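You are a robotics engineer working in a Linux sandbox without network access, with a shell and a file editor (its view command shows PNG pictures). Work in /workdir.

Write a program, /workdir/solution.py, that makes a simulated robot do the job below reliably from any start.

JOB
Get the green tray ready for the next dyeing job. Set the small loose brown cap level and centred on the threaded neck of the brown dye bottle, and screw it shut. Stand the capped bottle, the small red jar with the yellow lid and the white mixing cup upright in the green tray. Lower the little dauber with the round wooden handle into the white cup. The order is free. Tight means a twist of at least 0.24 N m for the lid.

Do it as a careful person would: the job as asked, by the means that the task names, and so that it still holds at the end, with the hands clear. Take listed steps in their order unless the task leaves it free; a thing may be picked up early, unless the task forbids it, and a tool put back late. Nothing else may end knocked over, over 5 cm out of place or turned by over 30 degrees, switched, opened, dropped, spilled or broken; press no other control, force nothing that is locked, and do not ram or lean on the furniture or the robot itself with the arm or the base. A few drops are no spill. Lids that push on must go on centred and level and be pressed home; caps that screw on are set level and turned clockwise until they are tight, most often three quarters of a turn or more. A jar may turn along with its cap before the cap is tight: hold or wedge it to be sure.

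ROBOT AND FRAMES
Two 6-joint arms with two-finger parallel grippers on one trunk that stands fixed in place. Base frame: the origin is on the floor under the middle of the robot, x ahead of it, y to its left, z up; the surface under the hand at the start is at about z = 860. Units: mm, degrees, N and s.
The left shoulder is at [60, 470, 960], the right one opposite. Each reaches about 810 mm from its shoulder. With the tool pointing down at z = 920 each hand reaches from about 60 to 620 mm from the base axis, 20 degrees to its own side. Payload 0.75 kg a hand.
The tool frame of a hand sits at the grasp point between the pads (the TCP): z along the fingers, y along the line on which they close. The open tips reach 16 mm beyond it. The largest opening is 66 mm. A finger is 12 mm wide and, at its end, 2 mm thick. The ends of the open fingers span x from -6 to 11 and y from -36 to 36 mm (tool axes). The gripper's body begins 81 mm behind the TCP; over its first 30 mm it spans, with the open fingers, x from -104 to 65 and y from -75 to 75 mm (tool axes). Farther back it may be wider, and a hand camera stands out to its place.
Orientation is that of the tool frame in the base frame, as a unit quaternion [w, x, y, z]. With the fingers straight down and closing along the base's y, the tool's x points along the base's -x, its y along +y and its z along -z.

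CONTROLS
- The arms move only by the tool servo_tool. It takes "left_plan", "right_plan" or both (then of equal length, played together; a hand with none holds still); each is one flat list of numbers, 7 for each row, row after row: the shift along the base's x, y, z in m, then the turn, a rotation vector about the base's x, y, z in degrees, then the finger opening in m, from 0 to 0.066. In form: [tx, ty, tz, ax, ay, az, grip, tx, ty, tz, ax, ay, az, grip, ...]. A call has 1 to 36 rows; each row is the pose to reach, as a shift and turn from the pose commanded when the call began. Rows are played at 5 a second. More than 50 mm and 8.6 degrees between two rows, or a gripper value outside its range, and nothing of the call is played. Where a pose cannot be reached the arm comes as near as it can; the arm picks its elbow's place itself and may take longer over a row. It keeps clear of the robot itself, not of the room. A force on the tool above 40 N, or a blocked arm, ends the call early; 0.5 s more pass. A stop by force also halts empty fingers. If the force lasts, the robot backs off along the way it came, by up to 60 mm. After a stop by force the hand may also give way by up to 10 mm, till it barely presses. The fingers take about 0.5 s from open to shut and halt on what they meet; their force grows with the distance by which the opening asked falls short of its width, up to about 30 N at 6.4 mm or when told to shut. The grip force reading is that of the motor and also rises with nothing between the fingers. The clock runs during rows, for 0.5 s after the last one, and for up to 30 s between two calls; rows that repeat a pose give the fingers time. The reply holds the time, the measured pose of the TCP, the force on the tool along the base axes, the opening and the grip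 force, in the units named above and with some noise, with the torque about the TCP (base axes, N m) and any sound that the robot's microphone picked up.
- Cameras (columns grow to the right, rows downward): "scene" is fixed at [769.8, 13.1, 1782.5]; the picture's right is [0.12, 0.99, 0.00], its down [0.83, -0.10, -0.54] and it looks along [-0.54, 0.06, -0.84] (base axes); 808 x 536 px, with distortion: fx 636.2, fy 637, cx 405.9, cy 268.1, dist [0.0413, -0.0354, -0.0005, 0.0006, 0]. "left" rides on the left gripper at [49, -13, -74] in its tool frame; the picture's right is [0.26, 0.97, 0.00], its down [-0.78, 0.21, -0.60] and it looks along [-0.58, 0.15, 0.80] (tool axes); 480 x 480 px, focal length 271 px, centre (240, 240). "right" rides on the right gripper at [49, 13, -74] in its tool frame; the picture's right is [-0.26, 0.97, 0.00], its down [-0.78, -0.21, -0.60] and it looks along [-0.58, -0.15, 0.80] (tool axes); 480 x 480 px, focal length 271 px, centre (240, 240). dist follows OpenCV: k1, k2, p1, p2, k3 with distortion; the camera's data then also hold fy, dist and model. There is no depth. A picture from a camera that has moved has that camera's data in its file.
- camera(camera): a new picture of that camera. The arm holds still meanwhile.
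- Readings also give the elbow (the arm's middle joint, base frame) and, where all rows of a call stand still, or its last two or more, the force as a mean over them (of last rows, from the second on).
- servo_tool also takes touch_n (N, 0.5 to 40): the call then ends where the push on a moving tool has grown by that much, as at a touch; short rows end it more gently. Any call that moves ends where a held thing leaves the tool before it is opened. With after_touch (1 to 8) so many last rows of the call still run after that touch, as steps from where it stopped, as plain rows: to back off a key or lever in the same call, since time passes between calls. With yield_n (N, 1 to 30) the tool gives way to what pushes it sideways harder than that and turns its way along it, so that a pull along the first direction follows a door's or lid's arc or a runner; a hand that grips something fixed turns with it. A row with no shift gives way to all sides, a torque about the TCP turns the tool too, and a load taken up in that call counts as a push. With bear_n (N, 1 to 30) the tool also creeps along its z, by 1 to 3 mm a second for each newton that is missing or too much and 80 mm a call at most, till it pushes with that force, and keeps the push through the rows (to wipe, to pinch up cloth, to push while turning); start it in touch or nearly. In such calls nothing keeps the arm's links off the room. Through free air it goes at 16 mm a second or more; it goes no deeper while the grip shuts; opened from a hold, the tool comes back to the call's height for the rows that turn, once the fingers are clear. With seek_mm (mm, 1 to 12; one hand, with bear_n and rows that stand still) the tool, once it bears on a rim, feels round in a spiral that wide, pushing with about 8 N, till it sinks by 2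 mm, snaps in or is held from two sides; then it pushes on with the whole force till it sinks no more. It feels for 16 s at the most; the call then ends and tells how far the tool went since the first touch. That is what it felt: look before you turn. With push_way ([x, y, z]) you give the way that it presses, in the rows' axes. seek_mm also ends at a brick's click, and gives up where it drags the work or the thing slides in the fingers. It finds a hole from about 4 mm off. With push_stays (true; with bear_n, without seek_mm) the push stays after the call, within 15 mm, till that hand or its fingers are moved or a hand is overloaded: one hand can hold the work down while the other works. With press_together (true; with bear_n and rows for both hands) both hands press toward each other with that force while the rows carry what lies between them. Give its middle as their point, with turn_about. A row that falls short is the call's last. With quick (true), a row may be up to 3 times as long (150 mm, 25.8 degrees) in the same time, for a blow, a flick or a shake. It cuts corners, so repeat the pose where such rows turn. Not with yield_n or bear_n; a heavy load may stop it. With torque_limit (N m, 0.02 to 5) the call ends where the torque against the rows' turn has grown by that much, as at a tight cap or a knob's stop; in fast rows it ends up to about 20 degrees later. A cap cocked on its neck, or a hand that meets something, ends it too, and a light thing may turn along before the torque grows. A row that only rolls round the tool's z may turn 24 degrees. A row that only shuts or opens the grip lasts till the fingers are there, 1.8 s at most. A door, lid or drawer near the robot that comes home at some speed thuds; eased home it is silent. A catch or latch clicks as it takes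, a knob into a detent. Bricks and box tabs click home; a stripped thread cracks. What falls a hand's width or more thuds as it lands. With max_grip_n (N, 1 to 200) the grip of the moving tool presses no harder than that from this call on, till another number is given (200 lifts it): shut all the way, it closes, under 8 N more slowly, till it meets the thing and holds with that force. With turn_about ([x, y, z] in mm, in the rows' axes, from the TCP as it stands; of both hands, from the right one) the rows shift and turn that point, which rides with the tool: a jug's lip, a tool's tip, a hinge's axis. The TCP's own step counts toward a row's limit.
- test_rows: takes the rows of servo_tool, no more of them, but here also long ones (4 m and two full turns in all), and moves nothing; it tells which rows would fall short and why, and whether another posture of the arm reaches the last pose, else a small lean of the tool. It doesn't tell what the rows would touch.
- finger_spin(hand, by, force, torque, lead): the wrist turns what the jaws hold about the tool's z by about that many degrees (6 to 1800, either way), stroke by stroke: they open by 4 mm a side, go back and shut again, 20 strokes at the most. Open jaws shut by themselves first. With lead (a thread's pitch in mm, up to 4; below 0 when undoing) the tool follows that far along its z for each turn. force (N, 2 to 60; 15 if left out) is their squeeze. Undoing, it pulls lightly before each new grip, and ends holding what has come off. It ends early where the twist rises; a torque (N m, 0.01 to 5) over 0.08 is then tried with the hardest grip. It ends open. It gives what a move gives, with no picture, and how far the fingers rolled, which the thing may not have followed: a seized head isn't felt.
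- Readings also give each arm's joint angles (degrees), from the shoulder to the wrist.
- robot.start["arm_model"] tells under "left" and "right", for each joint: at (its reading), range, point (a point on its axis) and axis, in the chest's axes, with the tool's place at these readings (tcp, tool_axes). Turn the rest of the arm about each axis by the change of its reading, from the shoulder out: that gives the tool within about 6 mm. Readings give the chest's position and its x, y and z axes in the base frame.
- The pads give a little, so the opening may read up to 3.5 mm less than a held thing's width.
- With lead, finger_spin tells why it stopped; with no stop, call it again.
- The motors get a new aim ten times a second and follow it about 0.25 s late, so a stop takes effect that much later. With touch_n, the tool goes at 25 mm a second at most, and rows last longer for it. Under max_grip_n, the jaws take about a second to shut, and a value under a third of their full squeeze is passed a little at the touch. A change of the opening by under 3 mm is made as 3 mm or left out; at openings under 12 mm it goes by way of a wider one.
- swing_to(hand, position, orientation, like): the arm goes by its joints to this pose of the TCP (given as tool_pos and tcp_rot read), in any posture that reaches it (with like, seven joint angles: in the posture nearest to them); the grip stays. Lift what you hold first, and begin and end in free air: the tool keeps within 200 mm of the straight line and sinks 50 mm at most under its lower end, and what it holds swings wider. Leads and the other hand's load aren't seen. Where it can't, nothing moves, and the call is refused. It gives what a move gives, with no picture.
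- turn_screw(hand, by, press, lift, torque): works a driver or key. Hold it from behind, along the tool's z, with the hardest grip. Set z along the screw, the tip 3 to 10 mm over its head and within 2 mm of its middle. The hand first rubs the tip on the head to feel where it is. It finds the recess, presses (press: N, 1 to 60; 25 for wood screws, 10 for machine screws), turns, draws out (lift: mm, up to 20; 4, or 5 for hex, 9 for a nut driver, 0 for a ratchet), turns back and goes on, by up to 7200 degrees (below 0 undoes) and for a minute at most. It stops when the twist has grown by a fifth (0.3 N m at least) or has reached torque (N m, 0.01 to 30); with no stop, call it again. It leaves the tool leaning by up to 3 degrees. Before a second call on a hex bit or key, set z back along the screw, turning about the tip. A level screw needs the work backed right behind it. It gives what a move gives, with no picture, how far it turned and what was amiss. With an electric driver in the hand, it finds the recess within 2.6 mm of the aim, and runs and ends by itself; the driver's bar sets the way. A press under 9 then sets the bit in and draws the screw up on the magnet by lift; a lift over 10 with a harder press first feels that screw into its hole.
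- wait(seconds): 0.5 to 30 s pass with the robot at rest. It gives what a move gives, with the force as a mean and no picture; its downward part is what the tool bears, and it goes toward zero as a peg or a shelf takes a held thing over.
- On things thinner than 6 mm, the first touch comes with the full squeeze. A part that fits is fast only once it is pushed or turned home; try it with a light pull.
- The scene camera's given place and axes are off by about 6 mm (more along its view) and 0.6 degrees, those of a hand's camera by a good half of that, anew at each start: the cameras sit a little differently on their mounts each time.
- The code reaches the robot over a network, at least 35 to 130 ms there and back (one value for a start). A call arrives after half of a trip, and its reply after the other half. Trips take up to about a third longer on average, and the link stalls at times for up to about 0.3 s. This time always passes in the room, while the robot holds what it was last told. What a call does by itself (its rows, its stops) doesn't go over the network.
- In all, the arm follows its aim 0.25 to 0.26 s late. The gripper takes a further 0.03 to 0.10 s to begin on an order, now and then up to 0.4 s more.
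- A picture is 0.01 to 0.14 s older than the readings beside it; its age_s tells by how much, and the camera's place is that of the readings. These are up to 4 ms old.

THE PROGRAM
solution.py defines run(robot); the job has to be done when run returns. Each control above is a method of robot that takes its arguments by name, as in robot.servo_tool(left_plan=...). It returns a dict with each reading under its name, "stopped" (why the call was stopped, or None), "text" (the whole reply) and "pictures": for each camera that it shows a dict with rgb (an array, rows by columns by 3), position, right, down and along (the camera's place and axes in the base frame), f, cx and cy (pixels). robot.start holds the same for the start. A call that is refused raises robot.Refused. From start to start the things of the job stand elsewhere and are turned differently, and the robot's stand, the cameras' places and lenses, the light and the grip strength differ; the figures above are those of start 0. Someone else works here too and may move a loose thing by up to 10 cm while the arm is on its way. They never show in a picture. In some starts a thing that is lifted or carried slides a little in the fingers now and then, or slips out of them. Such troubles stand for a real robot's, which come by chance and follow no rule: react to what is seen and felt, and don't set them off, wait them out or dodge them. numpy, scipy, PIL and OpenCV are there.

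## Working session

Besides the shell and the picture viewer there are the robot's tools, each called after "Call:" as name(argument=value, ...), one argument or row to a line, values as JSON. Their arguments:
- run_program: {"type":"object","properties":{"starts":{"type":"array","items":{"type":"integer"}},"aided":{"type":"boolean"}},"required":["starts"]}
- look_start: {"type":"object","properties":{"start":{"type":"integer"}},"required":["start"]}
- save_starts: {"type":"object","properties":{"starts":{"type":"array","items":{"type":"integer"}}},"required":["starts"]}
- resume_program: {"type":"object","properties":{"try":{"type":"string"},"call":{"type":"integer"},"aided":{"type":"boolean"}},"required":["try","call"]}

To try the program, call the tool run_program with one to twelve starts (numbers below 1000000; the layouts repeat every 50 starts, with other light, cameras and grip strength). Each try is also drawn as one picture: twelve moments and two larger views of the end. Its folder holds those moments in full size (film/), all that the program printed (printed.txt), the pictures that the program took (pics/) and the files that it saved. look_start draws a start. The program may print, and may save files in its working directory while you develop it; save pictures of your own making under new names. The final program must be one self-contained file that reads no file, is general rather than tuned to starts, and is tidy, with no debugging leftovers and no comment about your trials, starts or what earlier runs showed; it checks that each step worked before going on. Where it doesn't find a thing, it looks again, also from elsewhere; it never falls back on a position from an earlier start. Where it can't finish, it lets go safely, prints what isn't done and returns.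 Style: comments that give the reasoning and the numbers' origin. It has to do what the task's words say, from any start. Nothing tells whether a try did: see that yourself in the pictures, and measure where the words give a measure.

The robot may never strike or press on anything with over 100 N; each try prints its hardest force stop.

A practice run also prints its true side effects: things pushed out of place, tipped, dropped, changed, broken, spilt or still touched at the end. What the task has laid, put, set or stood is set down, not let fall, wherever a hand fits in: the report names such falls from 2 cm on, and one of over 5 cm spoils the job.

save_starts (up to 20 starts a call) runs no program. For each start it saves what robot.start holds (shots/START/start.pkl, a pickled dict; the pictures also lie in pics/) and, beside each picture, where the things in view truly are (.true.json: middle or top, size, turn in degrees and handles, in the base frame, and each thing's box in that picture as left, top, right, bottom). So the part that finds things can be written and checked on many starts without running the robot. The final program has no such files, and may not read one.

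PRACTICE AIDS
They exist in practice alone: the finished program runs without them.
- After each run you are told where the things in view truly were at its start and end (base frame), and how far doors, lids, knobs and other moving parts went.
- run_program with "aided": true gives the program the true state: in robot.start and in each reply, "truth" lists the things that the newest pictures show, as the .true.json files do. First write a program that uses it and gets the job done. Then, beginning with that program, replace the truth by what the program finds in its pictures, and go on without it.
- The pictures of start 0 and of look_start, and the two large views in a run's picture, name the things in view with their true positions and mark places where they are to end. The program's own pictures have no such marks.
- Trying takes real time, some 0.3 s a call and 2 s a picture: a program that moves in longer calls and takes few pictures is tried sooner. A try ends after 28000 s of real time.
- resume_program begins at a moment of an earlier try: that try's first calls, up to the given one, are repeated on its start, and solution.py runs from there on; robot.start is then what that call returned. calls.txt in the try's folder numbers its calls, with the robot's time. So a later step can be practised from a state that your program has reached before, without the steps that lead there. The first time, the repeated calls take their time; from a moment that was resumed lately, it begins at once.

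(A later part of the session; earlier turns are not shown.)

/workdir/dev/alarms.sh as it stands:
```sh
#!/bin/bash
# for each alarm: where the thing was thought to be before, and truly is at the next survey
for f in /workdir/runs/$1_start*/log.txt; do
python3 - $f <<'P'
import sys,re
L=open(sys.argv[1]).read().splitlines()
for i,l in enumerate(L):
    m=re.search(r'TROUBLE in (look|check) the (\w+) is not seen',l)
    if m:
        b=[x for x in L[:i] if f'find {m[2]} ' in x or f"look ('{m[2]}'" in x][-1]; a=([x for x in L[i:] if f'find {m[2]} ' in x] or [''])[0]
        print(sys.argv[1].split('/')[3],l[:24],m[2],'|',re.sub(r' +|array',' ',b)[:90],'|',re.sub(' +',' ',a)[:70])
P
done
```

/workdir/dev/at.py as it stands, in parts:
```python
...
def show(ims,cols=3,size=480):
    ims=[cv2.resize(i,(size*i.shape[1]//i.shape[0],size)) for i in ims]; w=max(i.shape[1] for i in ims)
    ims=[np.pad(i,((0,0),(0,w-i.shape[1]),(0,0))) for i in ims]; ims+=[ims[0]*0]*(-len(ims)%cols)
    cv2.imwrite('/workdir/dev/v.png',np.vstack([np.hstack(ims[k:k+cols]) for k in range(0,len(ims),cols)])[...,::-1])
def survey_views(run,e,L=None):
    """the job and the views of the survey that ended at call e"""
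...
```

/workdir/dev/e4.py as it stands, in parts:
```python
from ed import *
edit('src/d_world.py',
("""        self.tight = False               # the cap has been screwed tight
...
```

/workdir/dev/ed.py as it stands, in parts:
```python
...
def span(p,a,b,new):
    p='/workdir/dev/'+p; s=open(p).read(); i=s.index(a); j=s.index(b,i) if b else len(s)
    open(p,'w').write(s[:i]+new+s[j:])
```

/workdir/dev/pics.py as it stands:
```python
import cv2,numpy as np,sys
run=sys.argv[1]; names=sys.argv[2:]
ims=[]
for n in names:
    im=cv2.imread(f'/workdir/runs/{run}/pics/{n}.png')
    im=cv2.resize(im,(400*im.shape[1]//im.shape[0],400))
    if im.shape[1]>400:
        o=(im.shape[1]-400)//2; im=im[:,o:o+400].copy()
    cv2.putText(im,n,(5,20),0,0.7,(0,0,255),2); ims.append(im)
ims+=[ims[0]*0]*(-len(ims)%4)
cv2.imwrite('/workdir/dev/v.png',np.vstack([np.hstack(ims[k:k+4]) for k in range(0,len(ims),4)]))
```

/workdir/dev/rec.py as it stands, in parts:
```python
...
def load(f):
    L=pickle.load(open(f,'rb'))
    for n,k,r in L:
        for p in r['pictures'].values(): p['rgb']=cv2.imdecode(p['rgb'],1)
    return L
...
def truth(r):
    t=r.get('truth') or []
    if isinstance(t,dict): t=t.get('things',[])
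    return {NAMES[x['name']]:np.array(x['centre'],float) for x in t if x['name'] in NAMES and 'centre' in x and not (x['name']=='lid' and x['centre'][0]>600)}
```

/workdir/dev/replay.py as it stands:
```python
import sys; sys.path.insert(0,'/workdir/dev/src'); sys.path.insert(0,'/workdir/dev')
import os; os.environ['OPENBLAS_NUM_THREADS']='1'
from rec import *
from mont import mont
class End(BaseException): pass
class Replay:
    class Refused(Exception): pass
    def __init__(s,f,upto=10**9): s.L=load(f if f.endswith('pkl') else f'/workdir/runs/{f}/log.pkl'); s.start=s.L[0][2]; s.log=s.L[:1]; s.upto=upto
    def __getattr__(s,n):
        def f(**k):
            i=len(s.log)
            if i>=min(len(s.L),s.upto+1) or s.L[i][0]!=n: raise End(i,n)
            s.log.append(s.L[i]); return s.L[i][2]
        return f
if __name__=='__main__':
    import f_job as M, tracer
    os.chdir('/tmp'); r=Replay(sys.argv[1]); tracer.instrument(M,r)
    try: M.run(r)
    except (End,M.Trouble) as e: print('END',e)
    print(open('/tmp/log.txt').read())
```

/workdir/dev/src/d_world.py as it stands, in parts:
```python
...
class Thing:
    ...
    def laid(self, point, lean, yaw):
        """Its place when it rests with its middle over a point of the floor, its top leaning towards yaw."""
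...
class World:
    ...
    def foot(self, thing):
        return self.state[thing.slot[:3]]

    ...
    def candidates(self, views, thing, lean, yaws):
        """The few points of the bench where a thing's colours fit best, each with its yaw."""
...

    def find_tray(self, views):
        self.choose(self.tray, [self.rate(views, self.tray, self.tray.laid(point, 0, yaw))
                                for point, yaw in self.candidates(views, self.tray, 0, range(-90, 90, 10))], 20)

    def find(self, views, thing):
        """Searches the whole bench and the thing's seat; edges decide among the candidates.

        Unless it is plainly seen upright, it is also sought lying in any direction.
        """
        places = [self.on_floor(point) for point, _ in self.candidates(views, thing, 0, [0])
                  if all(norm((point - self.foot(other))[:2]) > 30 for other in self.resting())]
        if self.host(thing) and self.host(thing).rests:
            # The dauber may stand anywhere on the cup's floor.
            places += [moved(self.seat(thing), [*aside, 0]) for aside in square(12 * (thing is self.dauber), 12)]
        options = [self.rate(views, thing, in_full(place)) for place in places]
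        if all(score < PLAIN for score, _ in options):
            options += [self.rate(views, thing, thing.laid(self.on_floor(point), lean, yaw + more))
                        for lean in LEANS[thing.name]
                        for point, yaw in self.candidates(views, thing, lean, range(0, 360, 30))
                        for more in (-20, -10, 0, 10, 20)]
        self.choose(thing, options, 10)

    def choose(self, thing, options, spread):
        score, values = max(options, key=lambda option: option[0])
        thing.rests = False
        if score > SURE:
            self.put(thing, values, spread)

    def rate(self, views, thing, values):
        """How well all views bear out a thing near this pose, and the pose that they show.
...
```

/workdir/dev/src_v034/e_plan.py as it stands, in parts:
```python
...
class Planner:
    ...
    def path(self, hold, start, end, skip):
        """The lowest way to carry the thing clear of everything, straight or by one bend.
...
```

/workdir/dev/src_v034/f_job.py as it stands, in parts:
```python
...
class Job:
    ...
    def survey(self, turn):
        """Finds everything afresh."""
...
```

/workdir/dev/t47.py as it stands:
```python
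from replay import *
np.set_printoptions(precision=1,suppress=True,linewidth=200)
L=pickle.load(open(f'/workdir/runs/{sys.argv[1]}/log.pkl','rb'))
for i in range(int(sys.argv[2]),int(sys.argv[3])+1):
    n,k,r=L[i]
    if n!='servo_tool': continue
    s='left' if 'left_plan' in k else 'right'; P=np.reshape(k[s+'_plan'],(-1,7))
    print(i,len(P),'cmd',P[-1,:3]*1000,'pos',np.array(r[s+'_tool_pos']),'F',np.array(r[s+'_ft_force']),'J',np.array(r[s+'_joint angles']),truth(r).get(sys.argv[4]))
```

Call:
run_program(
  starts=[103,104,117,119,121,55,58,59],
  aided=true,
)

```text
start 103: the program ran to its end; ended at 583 s after 314 calls; force stops 0; side effects: none; picture: runs/035_start103/film.png
truly, at the start (base frame, mm): leather dye bottle middle [438.0, 264.0, 924.0], turned -4.0 degrees; finished work tray top [455.0, -64.0, 863.0], turned 90.0 degrees; shoe cream jar middle [559.0, 311.0, 890.0], turned 92.0 degrees; mixing cup middle [286.0, -217.0, 898.0], turned -12.0 degrees; polish dauber middle [288.0, -23.0, 895.0], turned 105.0 degrees; lid middle [310.0, 36.0, 868.0], turned 90.0 degrees; finished work tray middle [455.0, -64.0, 872.0], turned 90.0 degrees; polish tin middle [570.0, -134.0, 872.0], turned -61.0 degrees; polish tin middle [570.0, -219.0, 872.0], turned -25.0 degrees; open polish tin middle [580.0, 66.0, 867.0], turned -90.0 degrees; brush drawer middle [435.0, -253.0, 740.0], slid to 0.0 (shut 0.0, open 336.0)
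truly, at the end (base frame, mm): leather dye bottle middle [454.0, 16.0, 928.0], turned -30.0 degrees; finished work tray top [455.0, -64.0, 863.0], turned 90.0 degrees; shoe cream jar middle [455.0, -60.0, 894.0], turned 35.0 degrees; mixing cup middle [452.0, -136.0, 902.0], turned -16.0 degrees; polish dauber middle [453.0, -135.0, 903.0], turned 77.0 degrees; polish tin middle [570.0, -219.0, 872.0], turned -25.0 degrees
truly, parts that move: brush drawer slides from 0 (shut) to 336 (open) mm: 0 at the start, 0 to 0 on the way, 0 at the end; polish drawer slides from 0 (shut) to 336 (open) mm: 0 at the start, 0 to 0 on the way, 0 at the end; sealer timer dial turns from 0 (shut) to 180 (open) degrees: 0 at the start, 0 to 0 on the way, 0 at the end; foil stamper switch turns from 0 (shut) to 70 (open) degrees: 0 at the start, 0 to 0 on the way, 0 at the end; foil stamper ram slides from 0 (shut) to 40 (open) mm: 0 at the start, 0 to 0 on the way, 0 at the end; sealer arm turns from 0 (shut) to 38 (open) degrees: -0 at the start, -0 to -0 on the way, -0 at the end; heel tip drawer slides from 0 (shut) to 336 (open) mm: 0 at the start, 0 to 0 on the way, 0 at the end; dye drawer slides from 0 (shut) to 336 (open) mm: 0 at the start, 0 to 0 on the way, 0 at the end
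Done: bottle shut tight; bottle, jar and cup in the tray; dauber in the cup.

start 104: the program ran to its end; ended at 611 s after 296 calls; force stops 0; side effects: none; picture: runs/035_start104/film.png
truly, at the start (base frame, mm): leather dye bottle middle [288.0, 0.0, 924.0], turned 17.0 degrees; finished work tray top [405.0, -179.0, 863.0], turned 90.0 degrees; shoe cream jar middle [451.0, 31.0, 890.0], turned 169.0 degrees; mixing cup middle [276.0, -271.0, 898.0], turned 40.0 degrees; polish dauber middle [232.0, -170.0, 895.0], turned -173.0 degrees; finished work tray middle [405.0, -179.0, 872.0], turned 90.0 degrees; dusty shoe middle [551.0, 620.0, 902.0], turned -86.0 degrees; lid middle [260.0, -79.0, 868.0], turned 90.0 degrees; polish tin middle [520.0, -249.0, 872.0], turned -61.0 degrees; polish tin middle [520.0, -334.0, 872.0], turned -25.0 degrees; brush drawer middle [385.0, -403.0, 740.0], slid to 0.0 (shut 0.0, open 336.0); open polish tin middle [530.0, -49.0, 867.0], turned -90.0 degrees; stiffened felt disc middle [685.0, 636.0, 861.0], turned -90.0 degrees; card holder middle [730.0, 400.0, 862.0], turned -95.0 degrees; button pack middle [670.0, -299.0, 863.0], turned -91.0 degrees; faded bag flap middle [650.0, 210.0, 862.0], turned -90.0 degrees
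truly, at the end (base frame, mm): leather dye bottle middle [405.0, -99.0, 928.0], turned 3.0 degrees; finished work tray top [405.0, -179.0, 863.0], turned 90.0 degrees; shoe cream jar middle [405.0, -179.0, 894.0], turned 152.0 degrees; mixing cup middle [403.0, -256.0, 902.0], turned 47.0 degrees; polish dauber middle [405.0, -256.0, 903.0], turned 153.0 degrees; polish tin middle [520.0, -334.0, 872.0], turned -25.0 degrees; polish tin middle [520.0, -249.0, 872.0], turned -61.0 degrees; finished work tray middle [405.0, -179.0, 872.0], turned 90.0 degrees; lid middle [405.0, -99.0, 988.0], turned 160.0 degrees
truly, parts that move: brush drawer slides from 0 (shut) to 336 (open) mm: 0 at the start, 0 to 0 on the way, 0 at the end; sealer timer dial turns from 0 (shut) to 180 (open) degrees: 0 at the start, 0 to 0 on the way, 0 at the end; sealer arm turns from 0 (shut) to 38 (open) degrees: -0 at the start, -0 to -0 on the way, -0 at the end; polish drawer slides from 0 (shut) to 336 (open) mm: 0 at the start, 0 to 0 on the way, 0 at the end; dye drawer slides from 0 (shut) to 336 (open) mm: 0 at the start, 0 to 0 on the way, 0 at the end
Looking again: the cap is not seen where it should be.
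Done: bottle shut tight; bottle, jar and cup in the tray; dauber in the cup.

start 117: the program ran to its end; ended at 624 s after 314 calls; force stops 0; side effects: none; picture: runs/035_start117/film.png
truly, at the start (base frame, mm): leather dye bottle middle [379.0, 241.0, 924.0], turned -92.0 degrees; finished work tray top [432.0, 50.0, 863.0], turned 90.0 degrees; shoe cream jar middle [600.0, 343.0, 890.0], turned -90.0 degrees; mixing cup middle [357.0, -148.0, 898.0], turned -76.0 degrees; polish dauber middle [302.0, 25.0, 895.0], turned 80.0 degrees; lid middle [287.0, 150.0, 868.0], turned 90.0 degrees; finished work tray middle [432.0, 50.0, 872.0], turned 90.0 degrees; polish tin middle [547.0, -105.0, 872.0], turned -25.0 degrees; polish tin middle [547.0, -20.0, 872.0], turned -61.0 degrees; open polish tin middle [557.0, 180.0, 867.0], turned -90.0 degrees; polish drawer middle [435.0, 216.0, 740.0], slid to 0.0 (shut 0.0, open 336.0); brush drawer middle [435.0, -253.0, 740.0], slid to 0.0 (shut 0.0, open 336.0)
truly, at the end (base frame, mm): leather dye bottle middle [431.0, 128.0, 928.0], turned -99.0 degrees; shoe cream jar middle [431.0, 51.0, 894.0], turned -125.0 degrees; mixing cup middle [429.0, -31.0, 902.0], turned -63.0 degrees; polish dauber middle [431.0, -30.0, 903.0], turned 68.0 degrees; lid middle [431.0, 128.0, 988.0], turned 161.0 degrees
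truly, parts that move: polish drawer slides from 0 (shut) to 336 (open) mm: 0 at the start, 0 to 0 on the way, 0 at the end; brush drawer slides from 0 (shut) to 336 (open) mm: 0 at the start, 0 to 0 on the way, 0 at the end; sealer timer dial turns from 0 (shut) to 180 (open) degrees: 0 at the start, 0 to 0 on the way, 0 at the end; foil stamper switch turns from 0 (shut) to 70 (open) degrees: 0 at the start, 0 to 0 on the way, 0 at the end; foil stamper ram slides from 0 (shut) to 40 (open) mm: 0 at the start, 0 to 0 on the way, 0 at the end; sealer arm turns from 0 (shut) to 38 (open) degrees: -0 at the start, -0 to -0 on the way, -0 at the end; dye drawer slides from 0 (shut) to 336 (open) mm: 0 at the start, 0 to 0 on the way, 0 at the end
Looking again: the cup is not seen where it should be.
Done: bottle shut tight; bottle, jar and cup in the tray; dauber in the cup.

start 119: the program ran to its end; ended at 544 s after 314 calls; force stops 0; side effects: none; picture: runs/035_start119/film.png
truly, at the start (base frame, mm): leather dye bottle middle [438.0, 25.0, 924.0], turned 76.0 degrees; finished work tray top [405.0, -208.0, 863.0], turned 90.0 degrees; shoe cream jar middle [379.0, 177.0, 890.0], turned 127.0 degrees; mixing cup middle [361.0, -431.0, 898.0], turned -63.0 degrees; polish dauber middle [249.0, -169.0, 895.0], turned -30.0 degrees; dusty shoe middle [551.0, 620.0, 902.0], turned -86.0 degrees; polish tin middle [520.0, -363.0, 872.0], turned -25.0 degrees; finished work tray middle [405.0, -208.0, 872.0], turned 90.0 degrees; polish tin middle [520.0, -278.0, 872.0], turned -61.0 degrees; buckle drawer middle [385.0, 535.0, 740.0], slid to 0.0 (shut 0.0, open 336.0)
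truly, at the end (base frame, mm): leather dye bottle middle [405.0, -128.0, 928.0], turned 67.0 degrees; finished work tray top [405.0, -208.0, 863.0], turned 90.0 degrees; shoe cream jar middle [405.0, -206.0, 894.0], turned 75.0 degrees; mixing cup middle [405.0, -284.0, 902.0], turned -29.0 degrees; polish dauber middle [407.0, -283.0, 903.0], turned -58.0 degrees; polish tin middle [520.0, -363.0, 872.0], turned -25.0 degrees; lid middle [405.0, -128.0, 988.0], turned -146.0 degrees; finished work tray middle [405.0, -208.0, 872.0], turned 90.0 degrees; polish tin middle [520.0, -278.0, 872.0], turned -61.0 degrees
truly, parts that move: buckle drawer slides from 0 (shut) to 336 (open) mm: 0 at the start, 0 to 0 on the way, 0 at the end; brush drawer slides from 0 (shut) to 336 (open) mm: 0 at the start, 0 to 0 on the way, 0 at the end; sealer timer dial turns from 0 (shut) to 180 (open) degrees: 0 at the start, 0 to 0 on the way, 0 at the end; polish drawer slides from 0 (shut) to 336 (open) mm: 0 at the start, 0 to 0 on the way, 0 at the end; heel tip drawer slides from 0 (shut) to 336 (open) mm: 0 at the start, 0 to 0 on the way, 0 at the end; dye drawer slides from 0 (shut) to 336 (open) mm: 0 at the start, 0 to 0 on the way, 0 at the end; sealer arm turns from 0 (shut) to 38 (open) degrees: -0 at the start, -0 to -0 on the way, -0 at the end
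Done: bottle shut tight; bottle, jar and cup in the tray; dauber in the cup.

start 121: the program ran to its end; ended at 507 s after 271 calls; force stops 0; side effects: none; picture: runs/035_start121/film.png
truly, at the start (base frame, mm): leather dye bottle middle [440.0, -38.0, 924.0], turned 156.0 degrees; finished work tray top [455.0, -222.0, 863.0], turned 90.0 degrees; shoe cream jar middle [618.0, -3.0, 890.0], turned 115.0 degrees; mixing cup middle [293.0, -329.0, 898.0], turned -98.0 degrees; polish dauber middle [348.0, -204.0, 895.0], turned 101.0 degrees; lid middle [310.0, -122.0, 868.0], turned 90.0 degrees; finished work tray middle [455.0, -222.0, 872.0], turned 90.0 degrees; polish tin middle [570.0, -292.0, 872.0], turned -61.0 degrees; polish tin middle [570.0, -377.0, 872.0], turned -25.0 degrees; dusty shoe middle [601.0, 620.0, 902.0], turned -86.0 degrees; buckle drawer middle [435.0, 534.0, 740.0], slid to 0.0 (shut 0.0, open 336.0)
truly, at the end (base frame, mm): leather dye bottle middle [454.0, -220.0, 928.0], turned 163.0 degrees; finished work tray top [454.0, -219.0, 863.0], turned 90.0 degrees; shoe cream jar middle [452.0, -140.0, 894.0], turned 98.0 degrees; mixing cup middle [453.0, -299.0, 902.0], turned -119.0 degrees; polish dauber middle [455.0, -297.0, 903.0], turned 92.0 degrees; lid middle [454.0, -220.0, 988.0], turned -124.0 degrees; polish tin middle [570.0, -377.0, 872.0], turned -25.0 degrees; finished work tray middle [454.0, -219.0, 872.0], turned 90.0 degrees; polish tin middle [570.0, -292.0, 872.0], turned -61.0 degrees; brush drawer middle [435.0, -403.0, 740.0], slid to 0.0 (shut 0.0, open 336.0); dusty shoe middle [601.0, 620.0, 902.0], turned -86.0 degrees
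truly, parts that move: buckle drawer slides from 0 (shut) to 336 (open) mm: 0 at the start, 0 to 0 on the way, 0 at the end; brush drawer slides from 0 (shut) to 336 (open) mm: 0 at the start, 0 to 0 on the way, 0 at the end; heel tip drawer slides from 0 (shut) to 336 (open) mm: 0 at the start, 0 to 0 on the way, 0 at the end; polish drawer slides from 0 (shut) to 336 (open) mm: 0 at the start, 0 to 0 on the way, 0 at the end; sealer timer dial turns from 0 (shut) to 180 (open) degrees: 0 at the start, 0 to 0 on the way, 0 at the end; dye drawer slides from 0 (shut) to 336 (open) mm: 0 at the start, 0 to 0 on the way, 0 at the end; sealer arm turns from 0 (shut) to 38 (open) degrees: -0 at the start, -0 to -0 on the way, -0 at the end; foil stamper switch turns from 0 (shut) to 70 (open) degrees: 0 at the start, 0 to 0 on the way, 0 at the end
Done: bottle shut tight; bottle, jar and cup in the tray; dauber in the cup.

start 55: the program ran to its end; ended at 620 s after 314 calls; force stops 0; side effects: none; picture: runs/035_start55/film.png
truly, at the start (base frame, mm): leather dye bottle middle [364.0, 177.0, 924.0], turned -110.0 degrees; finished work tray top [505.0, -37.0, 863.0], turned 90.0 degrees; shoe cream jar middle [444.0, 291.0, 890.0], turned -3.0 degrees; mixing cup middle [350.0, -210.0, 898.0], turned -146.0 degrees; polish dauber middle [340.0, 3.0, 895.0], turned 29.0 degrees; lid middle [360.0, 63.0, 868.0], turned 90.0 degrees; finished work tray middle [505.0, -37.0, 872.0], turned 90.0 degrees; polish drawer middle [485.0, 166.0, 740.0], slid to 0.0 (shut 0.0, open 336.0)
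truly, at the end (base frame, mm): leather dye bottle middle [506.0, -36.0, 928.0], turned -114.0 degrees; finished work tray top [505.0, -37.0, 863.0], turned 90.0 degrees; shoe cream jar middle [505.0, 42.0, 894.0], turned -19.0 degrees; mixing cup middle [499.0, -117.0, 902.0], turned -146.0 degrees; polish dauber middle [502.0, -115.0, 903.0], turned 13.0 degrees
truly, parts that move: polish drawer slides from 0 (shut) to 336 (open) mm: 0 at the start, 0 to 0 on the way, 0 at the end; brush drawer slides from 0 (shut) to 336 (open) mm: 0 at the start, 0 to 0 on the way, 0 at the end; dye drawer slides from 0 (shut) to 336 (open) mm: 0 at the start, 0 to 0 on the way, 0 at the end; sealer timer dial turns from 0 (shut) to 180 (open) degrees: 0 at the start, 0 to 0 on the way, 0 at the end; sealer arm turns from 0 (shut) to 38 (open) degrees: -0 at the start, -0 to -0 on the way, -0 at the end; heel tip drawer slides from 0 (shut) to 336 (open) mm: 0 at the start, 0 to 0 on the way, 0 at the end
Looking again: the tray is not seen by both hands.
Looking again: the tray is not seen by both hands.
Done: bottle shut tight; bottle, jar and cup in the tray; dauber in the cup.

start 58: the program ran to its end; ended at 664 s after 365 calls; force stops 0; side effects: none; picture: runs/035_start58/film.png
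truly, at the start (base frame, mm): leather dye bottle middle [421.0, 54.0, 924.0], turned -75.0 degrees; finished work tray top [455.0, -261.0, 863.0], turned 90.0 degrees; shoe cream jar middle [549.0, 86.0, 890.0], turned -165.0 degrees; mixing cup middle [304.0, -330.0, 898.0], turned 150.0 degrees; polish dauber middle [303.0, -234.0, 895.0], turned -5.0 degrees; lid middle [310.0, -161.0, 868.0], turned 90.0 degrees; finished work tray middle [455.0, -261.0, 872.0], turned 90.0 degrees; dusty shoe middle [601.0, 570.0, 902.0], turned -86.0 degrees; polish tin middle [570.0, -331.0, 872.0], turned -61.0 degrees; polish tin middle [570.0, -416.0, 872.0], turned -25.0 degrees; buckle drawer middle [435.0, 484.0, 740.0], slid to 0.0 (shut 0.0, open 336.0)
truly, at the end (base frame, mm): leather dye bottle middle [455.0, -179.0, 928.0], turned -108.0 degrees; finished work tray top [455.0, -261.0, 863.0], turned 90.0 degrees; shoe cream jar middle [457.0, -258.0, 894.0], turned 139.0 degrees; mixing cup middle [454.0, -333.0, 902.0], turned 166.0 degrees; polish dauber middle [456.0, -332.0, 903.0], turned -30.0 degrees; lid middle [455.0, -179.0, 988.0], turned 175.0 degrees; finished work tray middle [455.0, -261.0, 872.0], turned 90.0 degrees; polish tin middle [570.0, -416.0, 872.0], turned -25.0 degrees; polish tin middle [570.0, -331.0, 872.0], turned -61.0 degrees; brush drawer middle [435.0, -453.0, 740.0], slid to 0.0 (shut 0.0, open 336.0)
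truly, parts that move: buckle drawer slides from 0 (shut) to 336 (open) mm: 0 at the start, 0 to 0 on the way, 0 at the end; brush drawer slides from 0 (shut) to 336 (open) mm: 0 at the start, 0 to 0 on the way, 0 at the end; polish drawer slides from 0 (shut) to 336 (open) mm: 0 at the start, 0 to 0 on the way, 0 at the end; sealer timer dial turns from 0 (shut) to 180 (open) degrees: 0 at the start, 0 to 0 on the way, 0 at the end; foil stamper switch turns from 0 (shut) to 70 (open) degrees: 0 at the start, 0 to 0 on the way, 0 at the end; sealer arm turns from 0 (shut) to 38 (open) degrees: -0 at the start, -0 to -0 on the way, -0 at the end; foil stamper ram slides from 0 (shut) to 40 (open) mm: 0 at the start, 0 to 0 on the way, 0 at the end; heel tip drawer slides from 0 (shut) to 336 (open) mm: 0 at the start, 0 to 0 on the way, 0 at the end
Looking again: the cup is not seen where it should be.
Done: bottle shut tight; bottle, jar and cup in the tray; dauber in the cup.

start 59: the program ran to its end; ended at 562 s after 314 calls; force stops 0; side effects: none; picture: runs/035_start59/film.png
truly, at the start (base frame, mm): leather dye bottle middle [346.0, -21.0, 924.0], turned -147.0 degrees; finished work tray top [405.0, -226.0, 863.0], turned 90.0 degrees; shoe cream jar middle [344.0, 73.0, 890.0], turned 163.0 degrees; mixing cup middle [238.0, -404.0, 898.0], turned -39.0 degrees; polish dauber middle [218.0, -274.0, 895.0], turned 11.0 degrees; dusty shoe middle [551.0, 620.0, 902.0], turned -86.0 degrees; finished work tray middle [405.0, -226.0, 872.0], turned 90.0 degrees; polish tin middle [520.0, -381.0, 872.0], turned -25.0 degrees; polish tin middle [520.0, -296.0, 872.0], turned -61.0 degrees; lid middle [260.0, -126.0, 868.0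], turned 90.0 degrees; brush drawer middle [385.0, -403.0, 740.0], slid to 0.0 (shut 0.0, open 336.0); stiffened felt disc middle [685.0, 636.0, 861.0], turned -90.0 degrees; card holder middle [730.0, 400.0, 862.0], turned -95.0 degrees; open polish tin middle [530.0, -96.0, 867.0], turned -90.0 degrees; faded bag flap middle [650.0, 210.0, 862.0], turned -90.0 degrees; button pack middle [670.0, -346.0, 863.0], turned -91.0 degrees
truly, at the end (base frame, mm): leather dye bottle middle [405.0, -147.0, 928.0], turned -147.0 degrees; finished work tray top [405.0, -226.0, 863.0], turned 90.0 degrees; shoe cream jar middle [406.0, -222.0, 894.0], turned 120.0 degrees; mixing cup middle [402.0, -299.0, 902.0], turned -26.0 degrees; polish dauber middle [402.0, -299.0, 903.0], turned -13.0 degrees; polish tin middle [520.0, -381.0, 872.0], turned -25.0 degrees; lid middle [405.0, -147.0, 988.0], turned 153.0 degrees; finished work tray middle [405.0, -226.0, 872.0], turned 90.0 degrees; polish tin middle [520.0, -296.0, 872.0], turned -61.0 degrees; brush drawer middle [385.0, -403.0, 740.0], slid to 0.0 (shut 0.0, open 336.0)
truly, parts that move: brush drawer slides from 0 (shut) to 336 (open) mm: 0 at the start, 0 to 0 on the way, 0 at the end; dye drawer slides from 0 (shut) to 336 (open) mm: 0 at the start, 0 to 0 on the way, 0 at the end; sealer timer dial turns from 0 (shut) to 180 (open) degrees: 0 at the start, 0 to 0 on the way, 0 at the end; polish drawer slides from 0 (shut) to 336 (open) mm: 0 at the start, 0 to 0 on the way, 0 at the end; heel tip drawer slides from 0 (shut) to 336 (open) mm: 0 at the start, 0 to 0 on the way, 0 at the end
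Done: bottle shut tight; bottle, jar and cup in the tray; dauber in the cup.
```

```bash
cd /workdir && dev/alarms.sh 035; grep -E "find|TROUBLE" runs/035_start55/log.txt | head -14 | cut -c1-120; ls runs/035_start55/pics | grep png | head -13 | tr '\n' ' '; python3 dev/pics.py 035_start55 $(ls runs/035_start55/pics | grep png | sed 's/.png//' | sed -n '4,11p')
```

```text
035_start104 [182] TROUBLE in look th cap | [161] look ('cap',  ([261.5, -79.5, 860. ]),  ([260., -79., 868.])) | [206] find cap True [ 283.9 -220.8 976. ] [ 283. -217. 986.] [0.56, 0.
035_start117 [64] TROUBLE in look the cup | [25] find cup True [ 356.6 -146.9 860. ] [ 357. -148. 898.] [0.59, 0.24] | [88] find cup True [ 333.7 -215. 860. ] [ 334. -217. 898.] [0.58, 0.25
035_start58 [107] TROUBLE in look th cup | [104] look ('cup',  ([ 300.8, -329.4, 860. ]),  ([ 304., -330., 898.])) | [132] find cup True [ 309.1 -389.9 860. ] [ 313. -392. 898.] [0.59, 0.
[3] find tray True [513. -53. 860.] [505. -37. 872.] [0.71, 0.7]
[25] find tray True [509.3 -23.  860. ] [505. -37. 872.] [0.75, 0.41]
[25] find cup True [ 352.6 -213.4  860. ] [ 350. -210.  898.] [0.58, 0.27]
[25] find jar True [446.5 287.8 860. ] [444. 291. 890.] [0.5, 0.32]
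[25] find bottle True [365.8 173.8 860. ] [364. 177. 924.] [0.42, 0.18]
[25] find dauber True [342.3  -1.4 860. ] [340.   3. 895.] [0.52, 0.14]
[25] find cap True [362.3  58.2 860. ] [360.  63. 868.] [0.56, 0.19]
[246] find tray True [510. -56. 860.] [505. -37. 872.] [0.71, 0.69]
[268] find tray False [510. -56. 860.] [505. -37. 872.] [0.3, 0.26]
[268] TROUBLE in survey the tray is not seen by both hands
[269] find tray True [510. -56. 860.] [505. -37. 872.] [0.71, 0.69]
[291] find tray False [510. -56. 860.] [505. -37. 872.] [0.28, 0.27]
[291] TROUBLE in survey the tray is not seen by both hands
[292] find tray True [510. -56. 860.] [505. -37. 872.] [0.71, 0.69]
000_left.png 000_right.png 000_scene.png 004_scene.png 006_left.png 009_left.png 011_left.png 014_left.png 016_left.png 020_right.png 023_right.png 026_right.png 028_right.png 
```

View /workdir/dev/v.png

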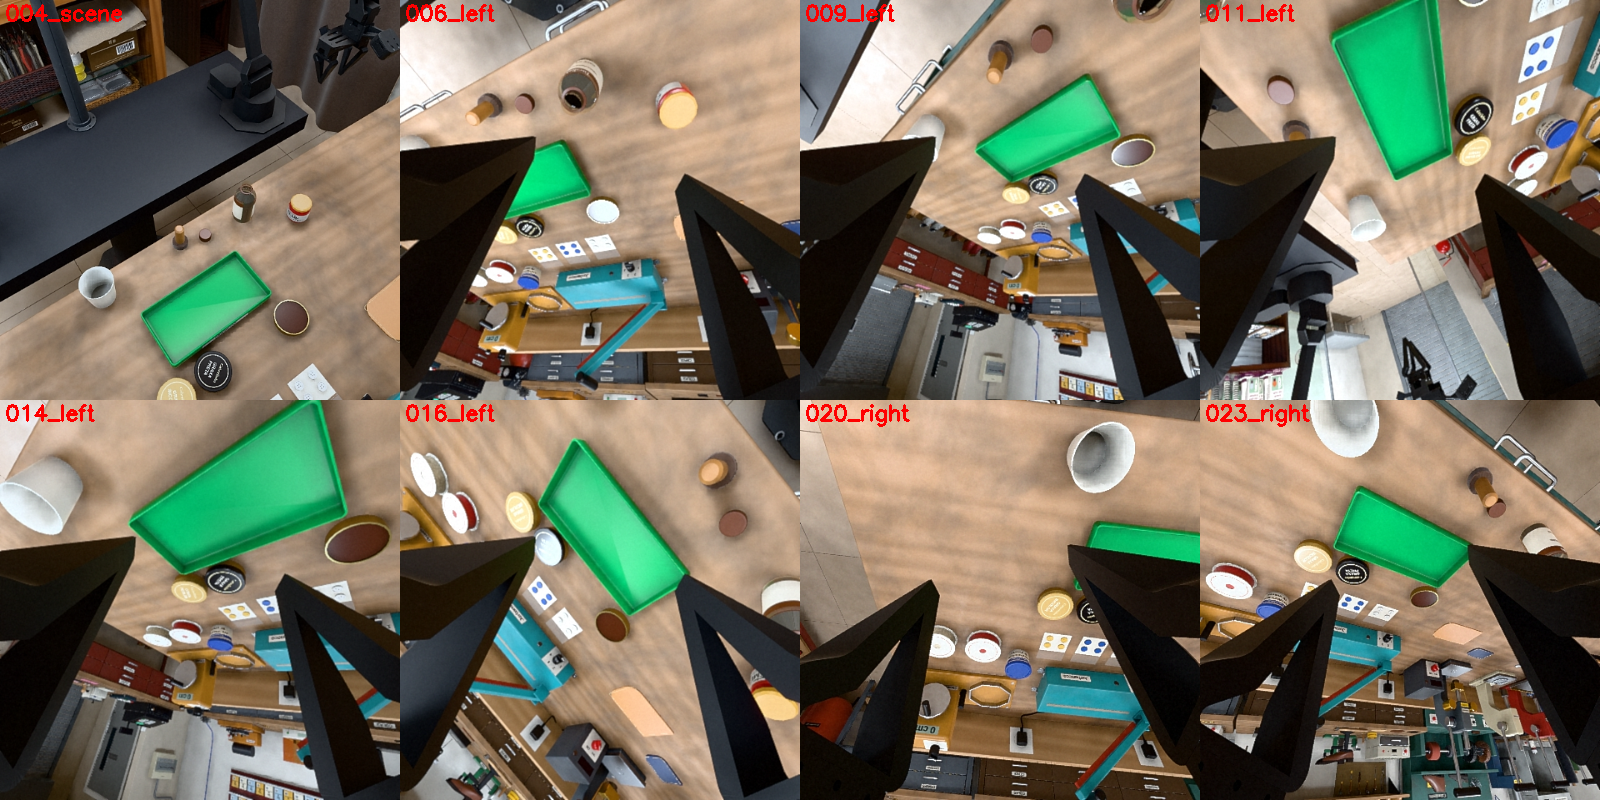

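```bash
cd /workdir && cat > /tmp/e.py <<'E'
import sys; sys.path.insert(0,'/workdir/dev')
from ed import *
span('src/d_world.py','    def find_tray(self, views):','    def find(self','''    def find_tray(self, views):
        """Where an earlier picture of this survey has shown the tray, that place stays in the running."""
        tray = self.tray
        places = [tray.laid(point, 0, yaw) for point, yaw in self.candidates(views, tray, 0, range(-90, 90, 10))]
        places += [self.state[tray.slot]] * tray.rests
        self.choose(tray, [self.rate(views, tray, place) for place in places], 20)

''')
E
python3 /tmp/e.py; cat > dev/t49.py <<'E'
from at import *
run=sys.argv[1]; L=load(f'/workdir/runs/{run}/log.pkl')
for e in map(int,sys.argv[2:]):
    J,V,T=survey_views(run,e,L); W=J.world
    def tour(t): W.find_tray(V[:1]); return V
    J.tour=tour; old=W.choose
    def ch(th,o,s):
        if th is W.tray: print([(round(float(a),2),b[[0,1,5]].round().tolist()) for a,b in o])
        old(th,o,s)
    W.choose=ch
    try: J.survey(0)
    except M.Trouble as t: print(t)
    print(e,[(t.name,t.rests,(W.foot(t)-T[t.name])[:2].round().tolist()) for t in [W.tray]+W.loose])
E
dev/py t49.py 035_start55 268 291; grep -E "^\[(16[5-9]|17[0-9]|18[0-3])\]" runs/035_start104/log.txt | cut -c1-140; python3 dev/pics.py 035_start104 $(ls runs/035_start104/pics | grep png | sed 's/.png//' | awk -F_ '$1>=168 && $1<=190' | head -4)
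```

```text
[(0.71, [510.0, -56.0, 0.0]), (0.69, [510.0, -56.0, 0.0]), (0.37, [510.0, -18.0, 0.0]), (0.39, [510.0, -84.0, 0.0]), (0.1, [467.0, -15.0, -60.0])]
[(0.3, [500.0, -22.0, 10.0]), (0.26, [506.0, -19.0, -10.0]), (0.12, [517.0, -89.0, 20.0]), (0.17, [557.0, 54.0, -80.0]), (0.1, [486.0, 18.0, -40.0]), (0.55, [508.0, -29.0, 0.0])]
268 [('tray', True, [-0.0, -5.0]), ('cup', True, [0.0, -4.0]), ('jar', True, [1.0, -5.0]), ('bottle', True, [1.0, -5.0]), ('dauber', True, [-1.0, -5.0]), ('cap', True, [1.0, -5.0])]
[(0.71, [510.0, -56.0, 0.0]), (0.69, [510.0, -56.0, 0.0]), (0.37, [510.0, -18.0, 0.0]), (0.39, [510.0, -84.0, 0.0]), (0.1, [467.0, -15.0, -60.0])]
[(0.28, [498.0, -25.0, 10.0]), (0.11, [506.0, -95.0, 20.0]), (0.27, [506.0, -22.0, -10.0]), (0.27, [500.0, -27.0, 10.0]), (0.09, [511.0, 43.0, -70.0]), (0.54, [505.0, -28.0, 0.0])]
291 [('tray', True, [-0.0, -6.0]), ('cup', True, [1.0, -5.0]), ('jar', True, [1.0, -6.0]), ('bottle', True, [1.0, -5.0]), ('dauber', True, [-1.0, -5.0]), ('cap', True, [1.0, -5.0])]
[168]   load cap 0.58 [ 3.6 -0.  -0.4  0.1  0.2]
[168]   look ('bottle', array([ 271. , -201.5,  860. ]), array([ 270., -201.,  924.]))
[168]   neck [271.33, -201.18, 986.54] cap [3.63, -0.01, -0.44, 0.1, 0.22, -0.0] [ 270. -201.  924.]
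[170]   load cap 0.53 [ 4.6 -0.1 -0.3  0.2 -0. ]
[170]   neck [271.28, -200.95, 987.5] cap [4.56, -0.07, -0.34, 0.19, -0.02, -0.0] [ 270. -201.  924.]
[172]   settle right [ 268.4 -204.5 1009.8    0.     0.     0. ] miss [-0.2 -0.1  1.  -0.  -0.2  0.2] F [-1.4 -1.9 -3.9]
[179]   lower [0.4 0.6 4.1 0.6 0.  0. ] F [ 4.   8.4 11.6] [ 271. -201.  987.]
[180]   grip right (46,) 45.9 [ 268.7 -203.8  996.9    0.6    0.1   -0.1]
[182] TROUBLE in look the cap is not seen where it should be
[182] TROUBLE in seat the cap is not seen where it should be
```

View /workdir/dev/v.png

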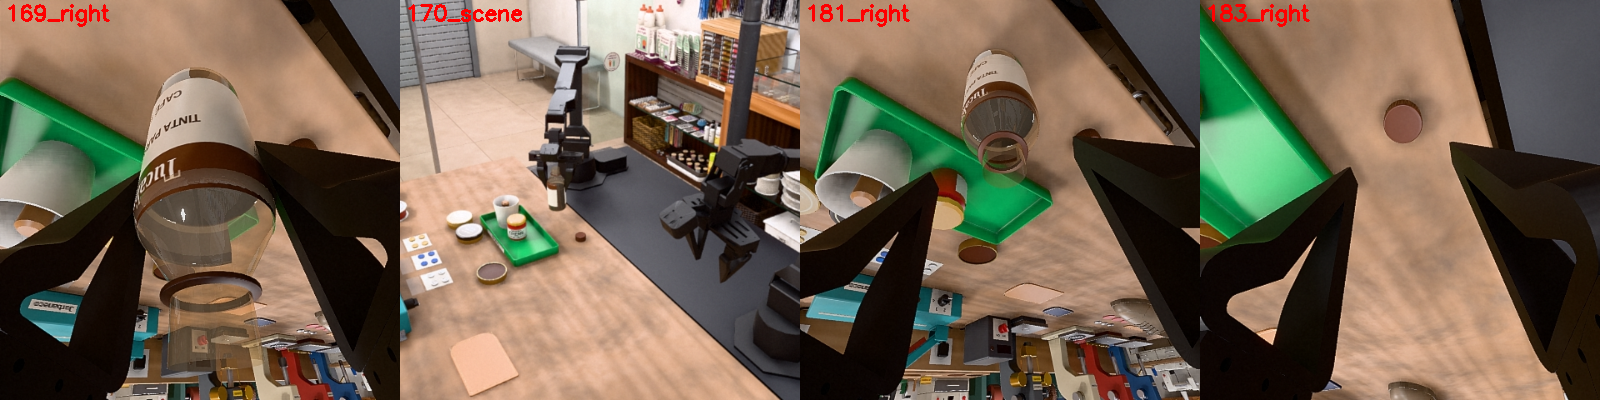

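```bash
cd /workdir && dev/py t47.py 035_start104 172 184 bottle | cut -c1-200 | sed 's/J \[.*\] \[/ [/'; cat > /tmp/x.py <<'E'
from at import *
L=load('/workdir/runs/035_start104/log.pkl')
show([L[i][2]['pictures']['right']['rgb'] for i in (170,182)],2,400)
print([ (i,truth(L[i][2]).get('cap')) for i in range(178,184)])
E
cp /tmp/x.py dev/x.py; dev/py x.py
```

```text
172 4 cmd [-0.6 -0.7 -0.8] pos [ 270. -206. 1013.] F [-1.4 -1.9 -3.9]  [ 270. -201.  924.]
173 6 cmd [ 0.2  0.1 -3. ] pos [ 268.4 -205.8 1009.6] F [-1.4  0.8 -1.5]  [ 270. -201.  924.]
174 6 cmd [ 1.8 -0.1 -3. ] pos [ 270.9 -205.2 1008.1] F [-1.3  0.1 -1.6]  [ 270. -201.  924.]
175 6 cmd [-0.7 -0.6 -3. ] pos [ 269.4 -207.1 1004.3] F [-3.7 -5.5 -5.9]  [ 270. -201.  924.]
176 6 cmd [ 0.7  1.3 -3. ] pos [ 269.8 -205.1 1001.3] F [-3.7 -4.8 -4.6]  [ 270. -201.  924.]
177 6 cmd [ 0.3 -0.7 -3. ] pos [ 270.8 -205.2  999.1] F [-1.2 -2.9 -3. ]  [ 271. -200.  924.]
178 6 cmd [-0.7 -0.6 -3. ] pos [ 270.9 -204.4  999.1] F [-0.2  0.6  3.7]  [ 271. -200.  924.]
179 6 cmd [-0.8 -1.4 -3. ] pos [ 270.5 -205.2  999.1] F [ 4.   8.4 11.6]  [ 271. -200.  924.]
180 2 cmd [0. 0. 0.] pos [ 270.4 -205.1  999. ] F [0.6 2.4 2.4]  [ 278. -206.  924.]
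181 11 cmd [ 0.1 -0.9 95. ] pos [ 270.5 -207.1 1087.4] F [-2.8 -3.  -5. ]  [ 283. -217.  924.]
183 19 cmd [  29.1 -265.9   34.2] pos [ 300.3 -473.7 1123.7] F [ 0.2 -1.2 -3.1]  [ 283. -217.  924.]
[(178, array([ 271., -200.,  987.])), (179, array([ 271., -201.,  987.])), (180, array([ 277., -206.,  987.])), (181, array([ 283., -217.,  986.])), (182, array([ 283., -217.,  986.])), (183, array([ 283., -217.,  986.]))]
```

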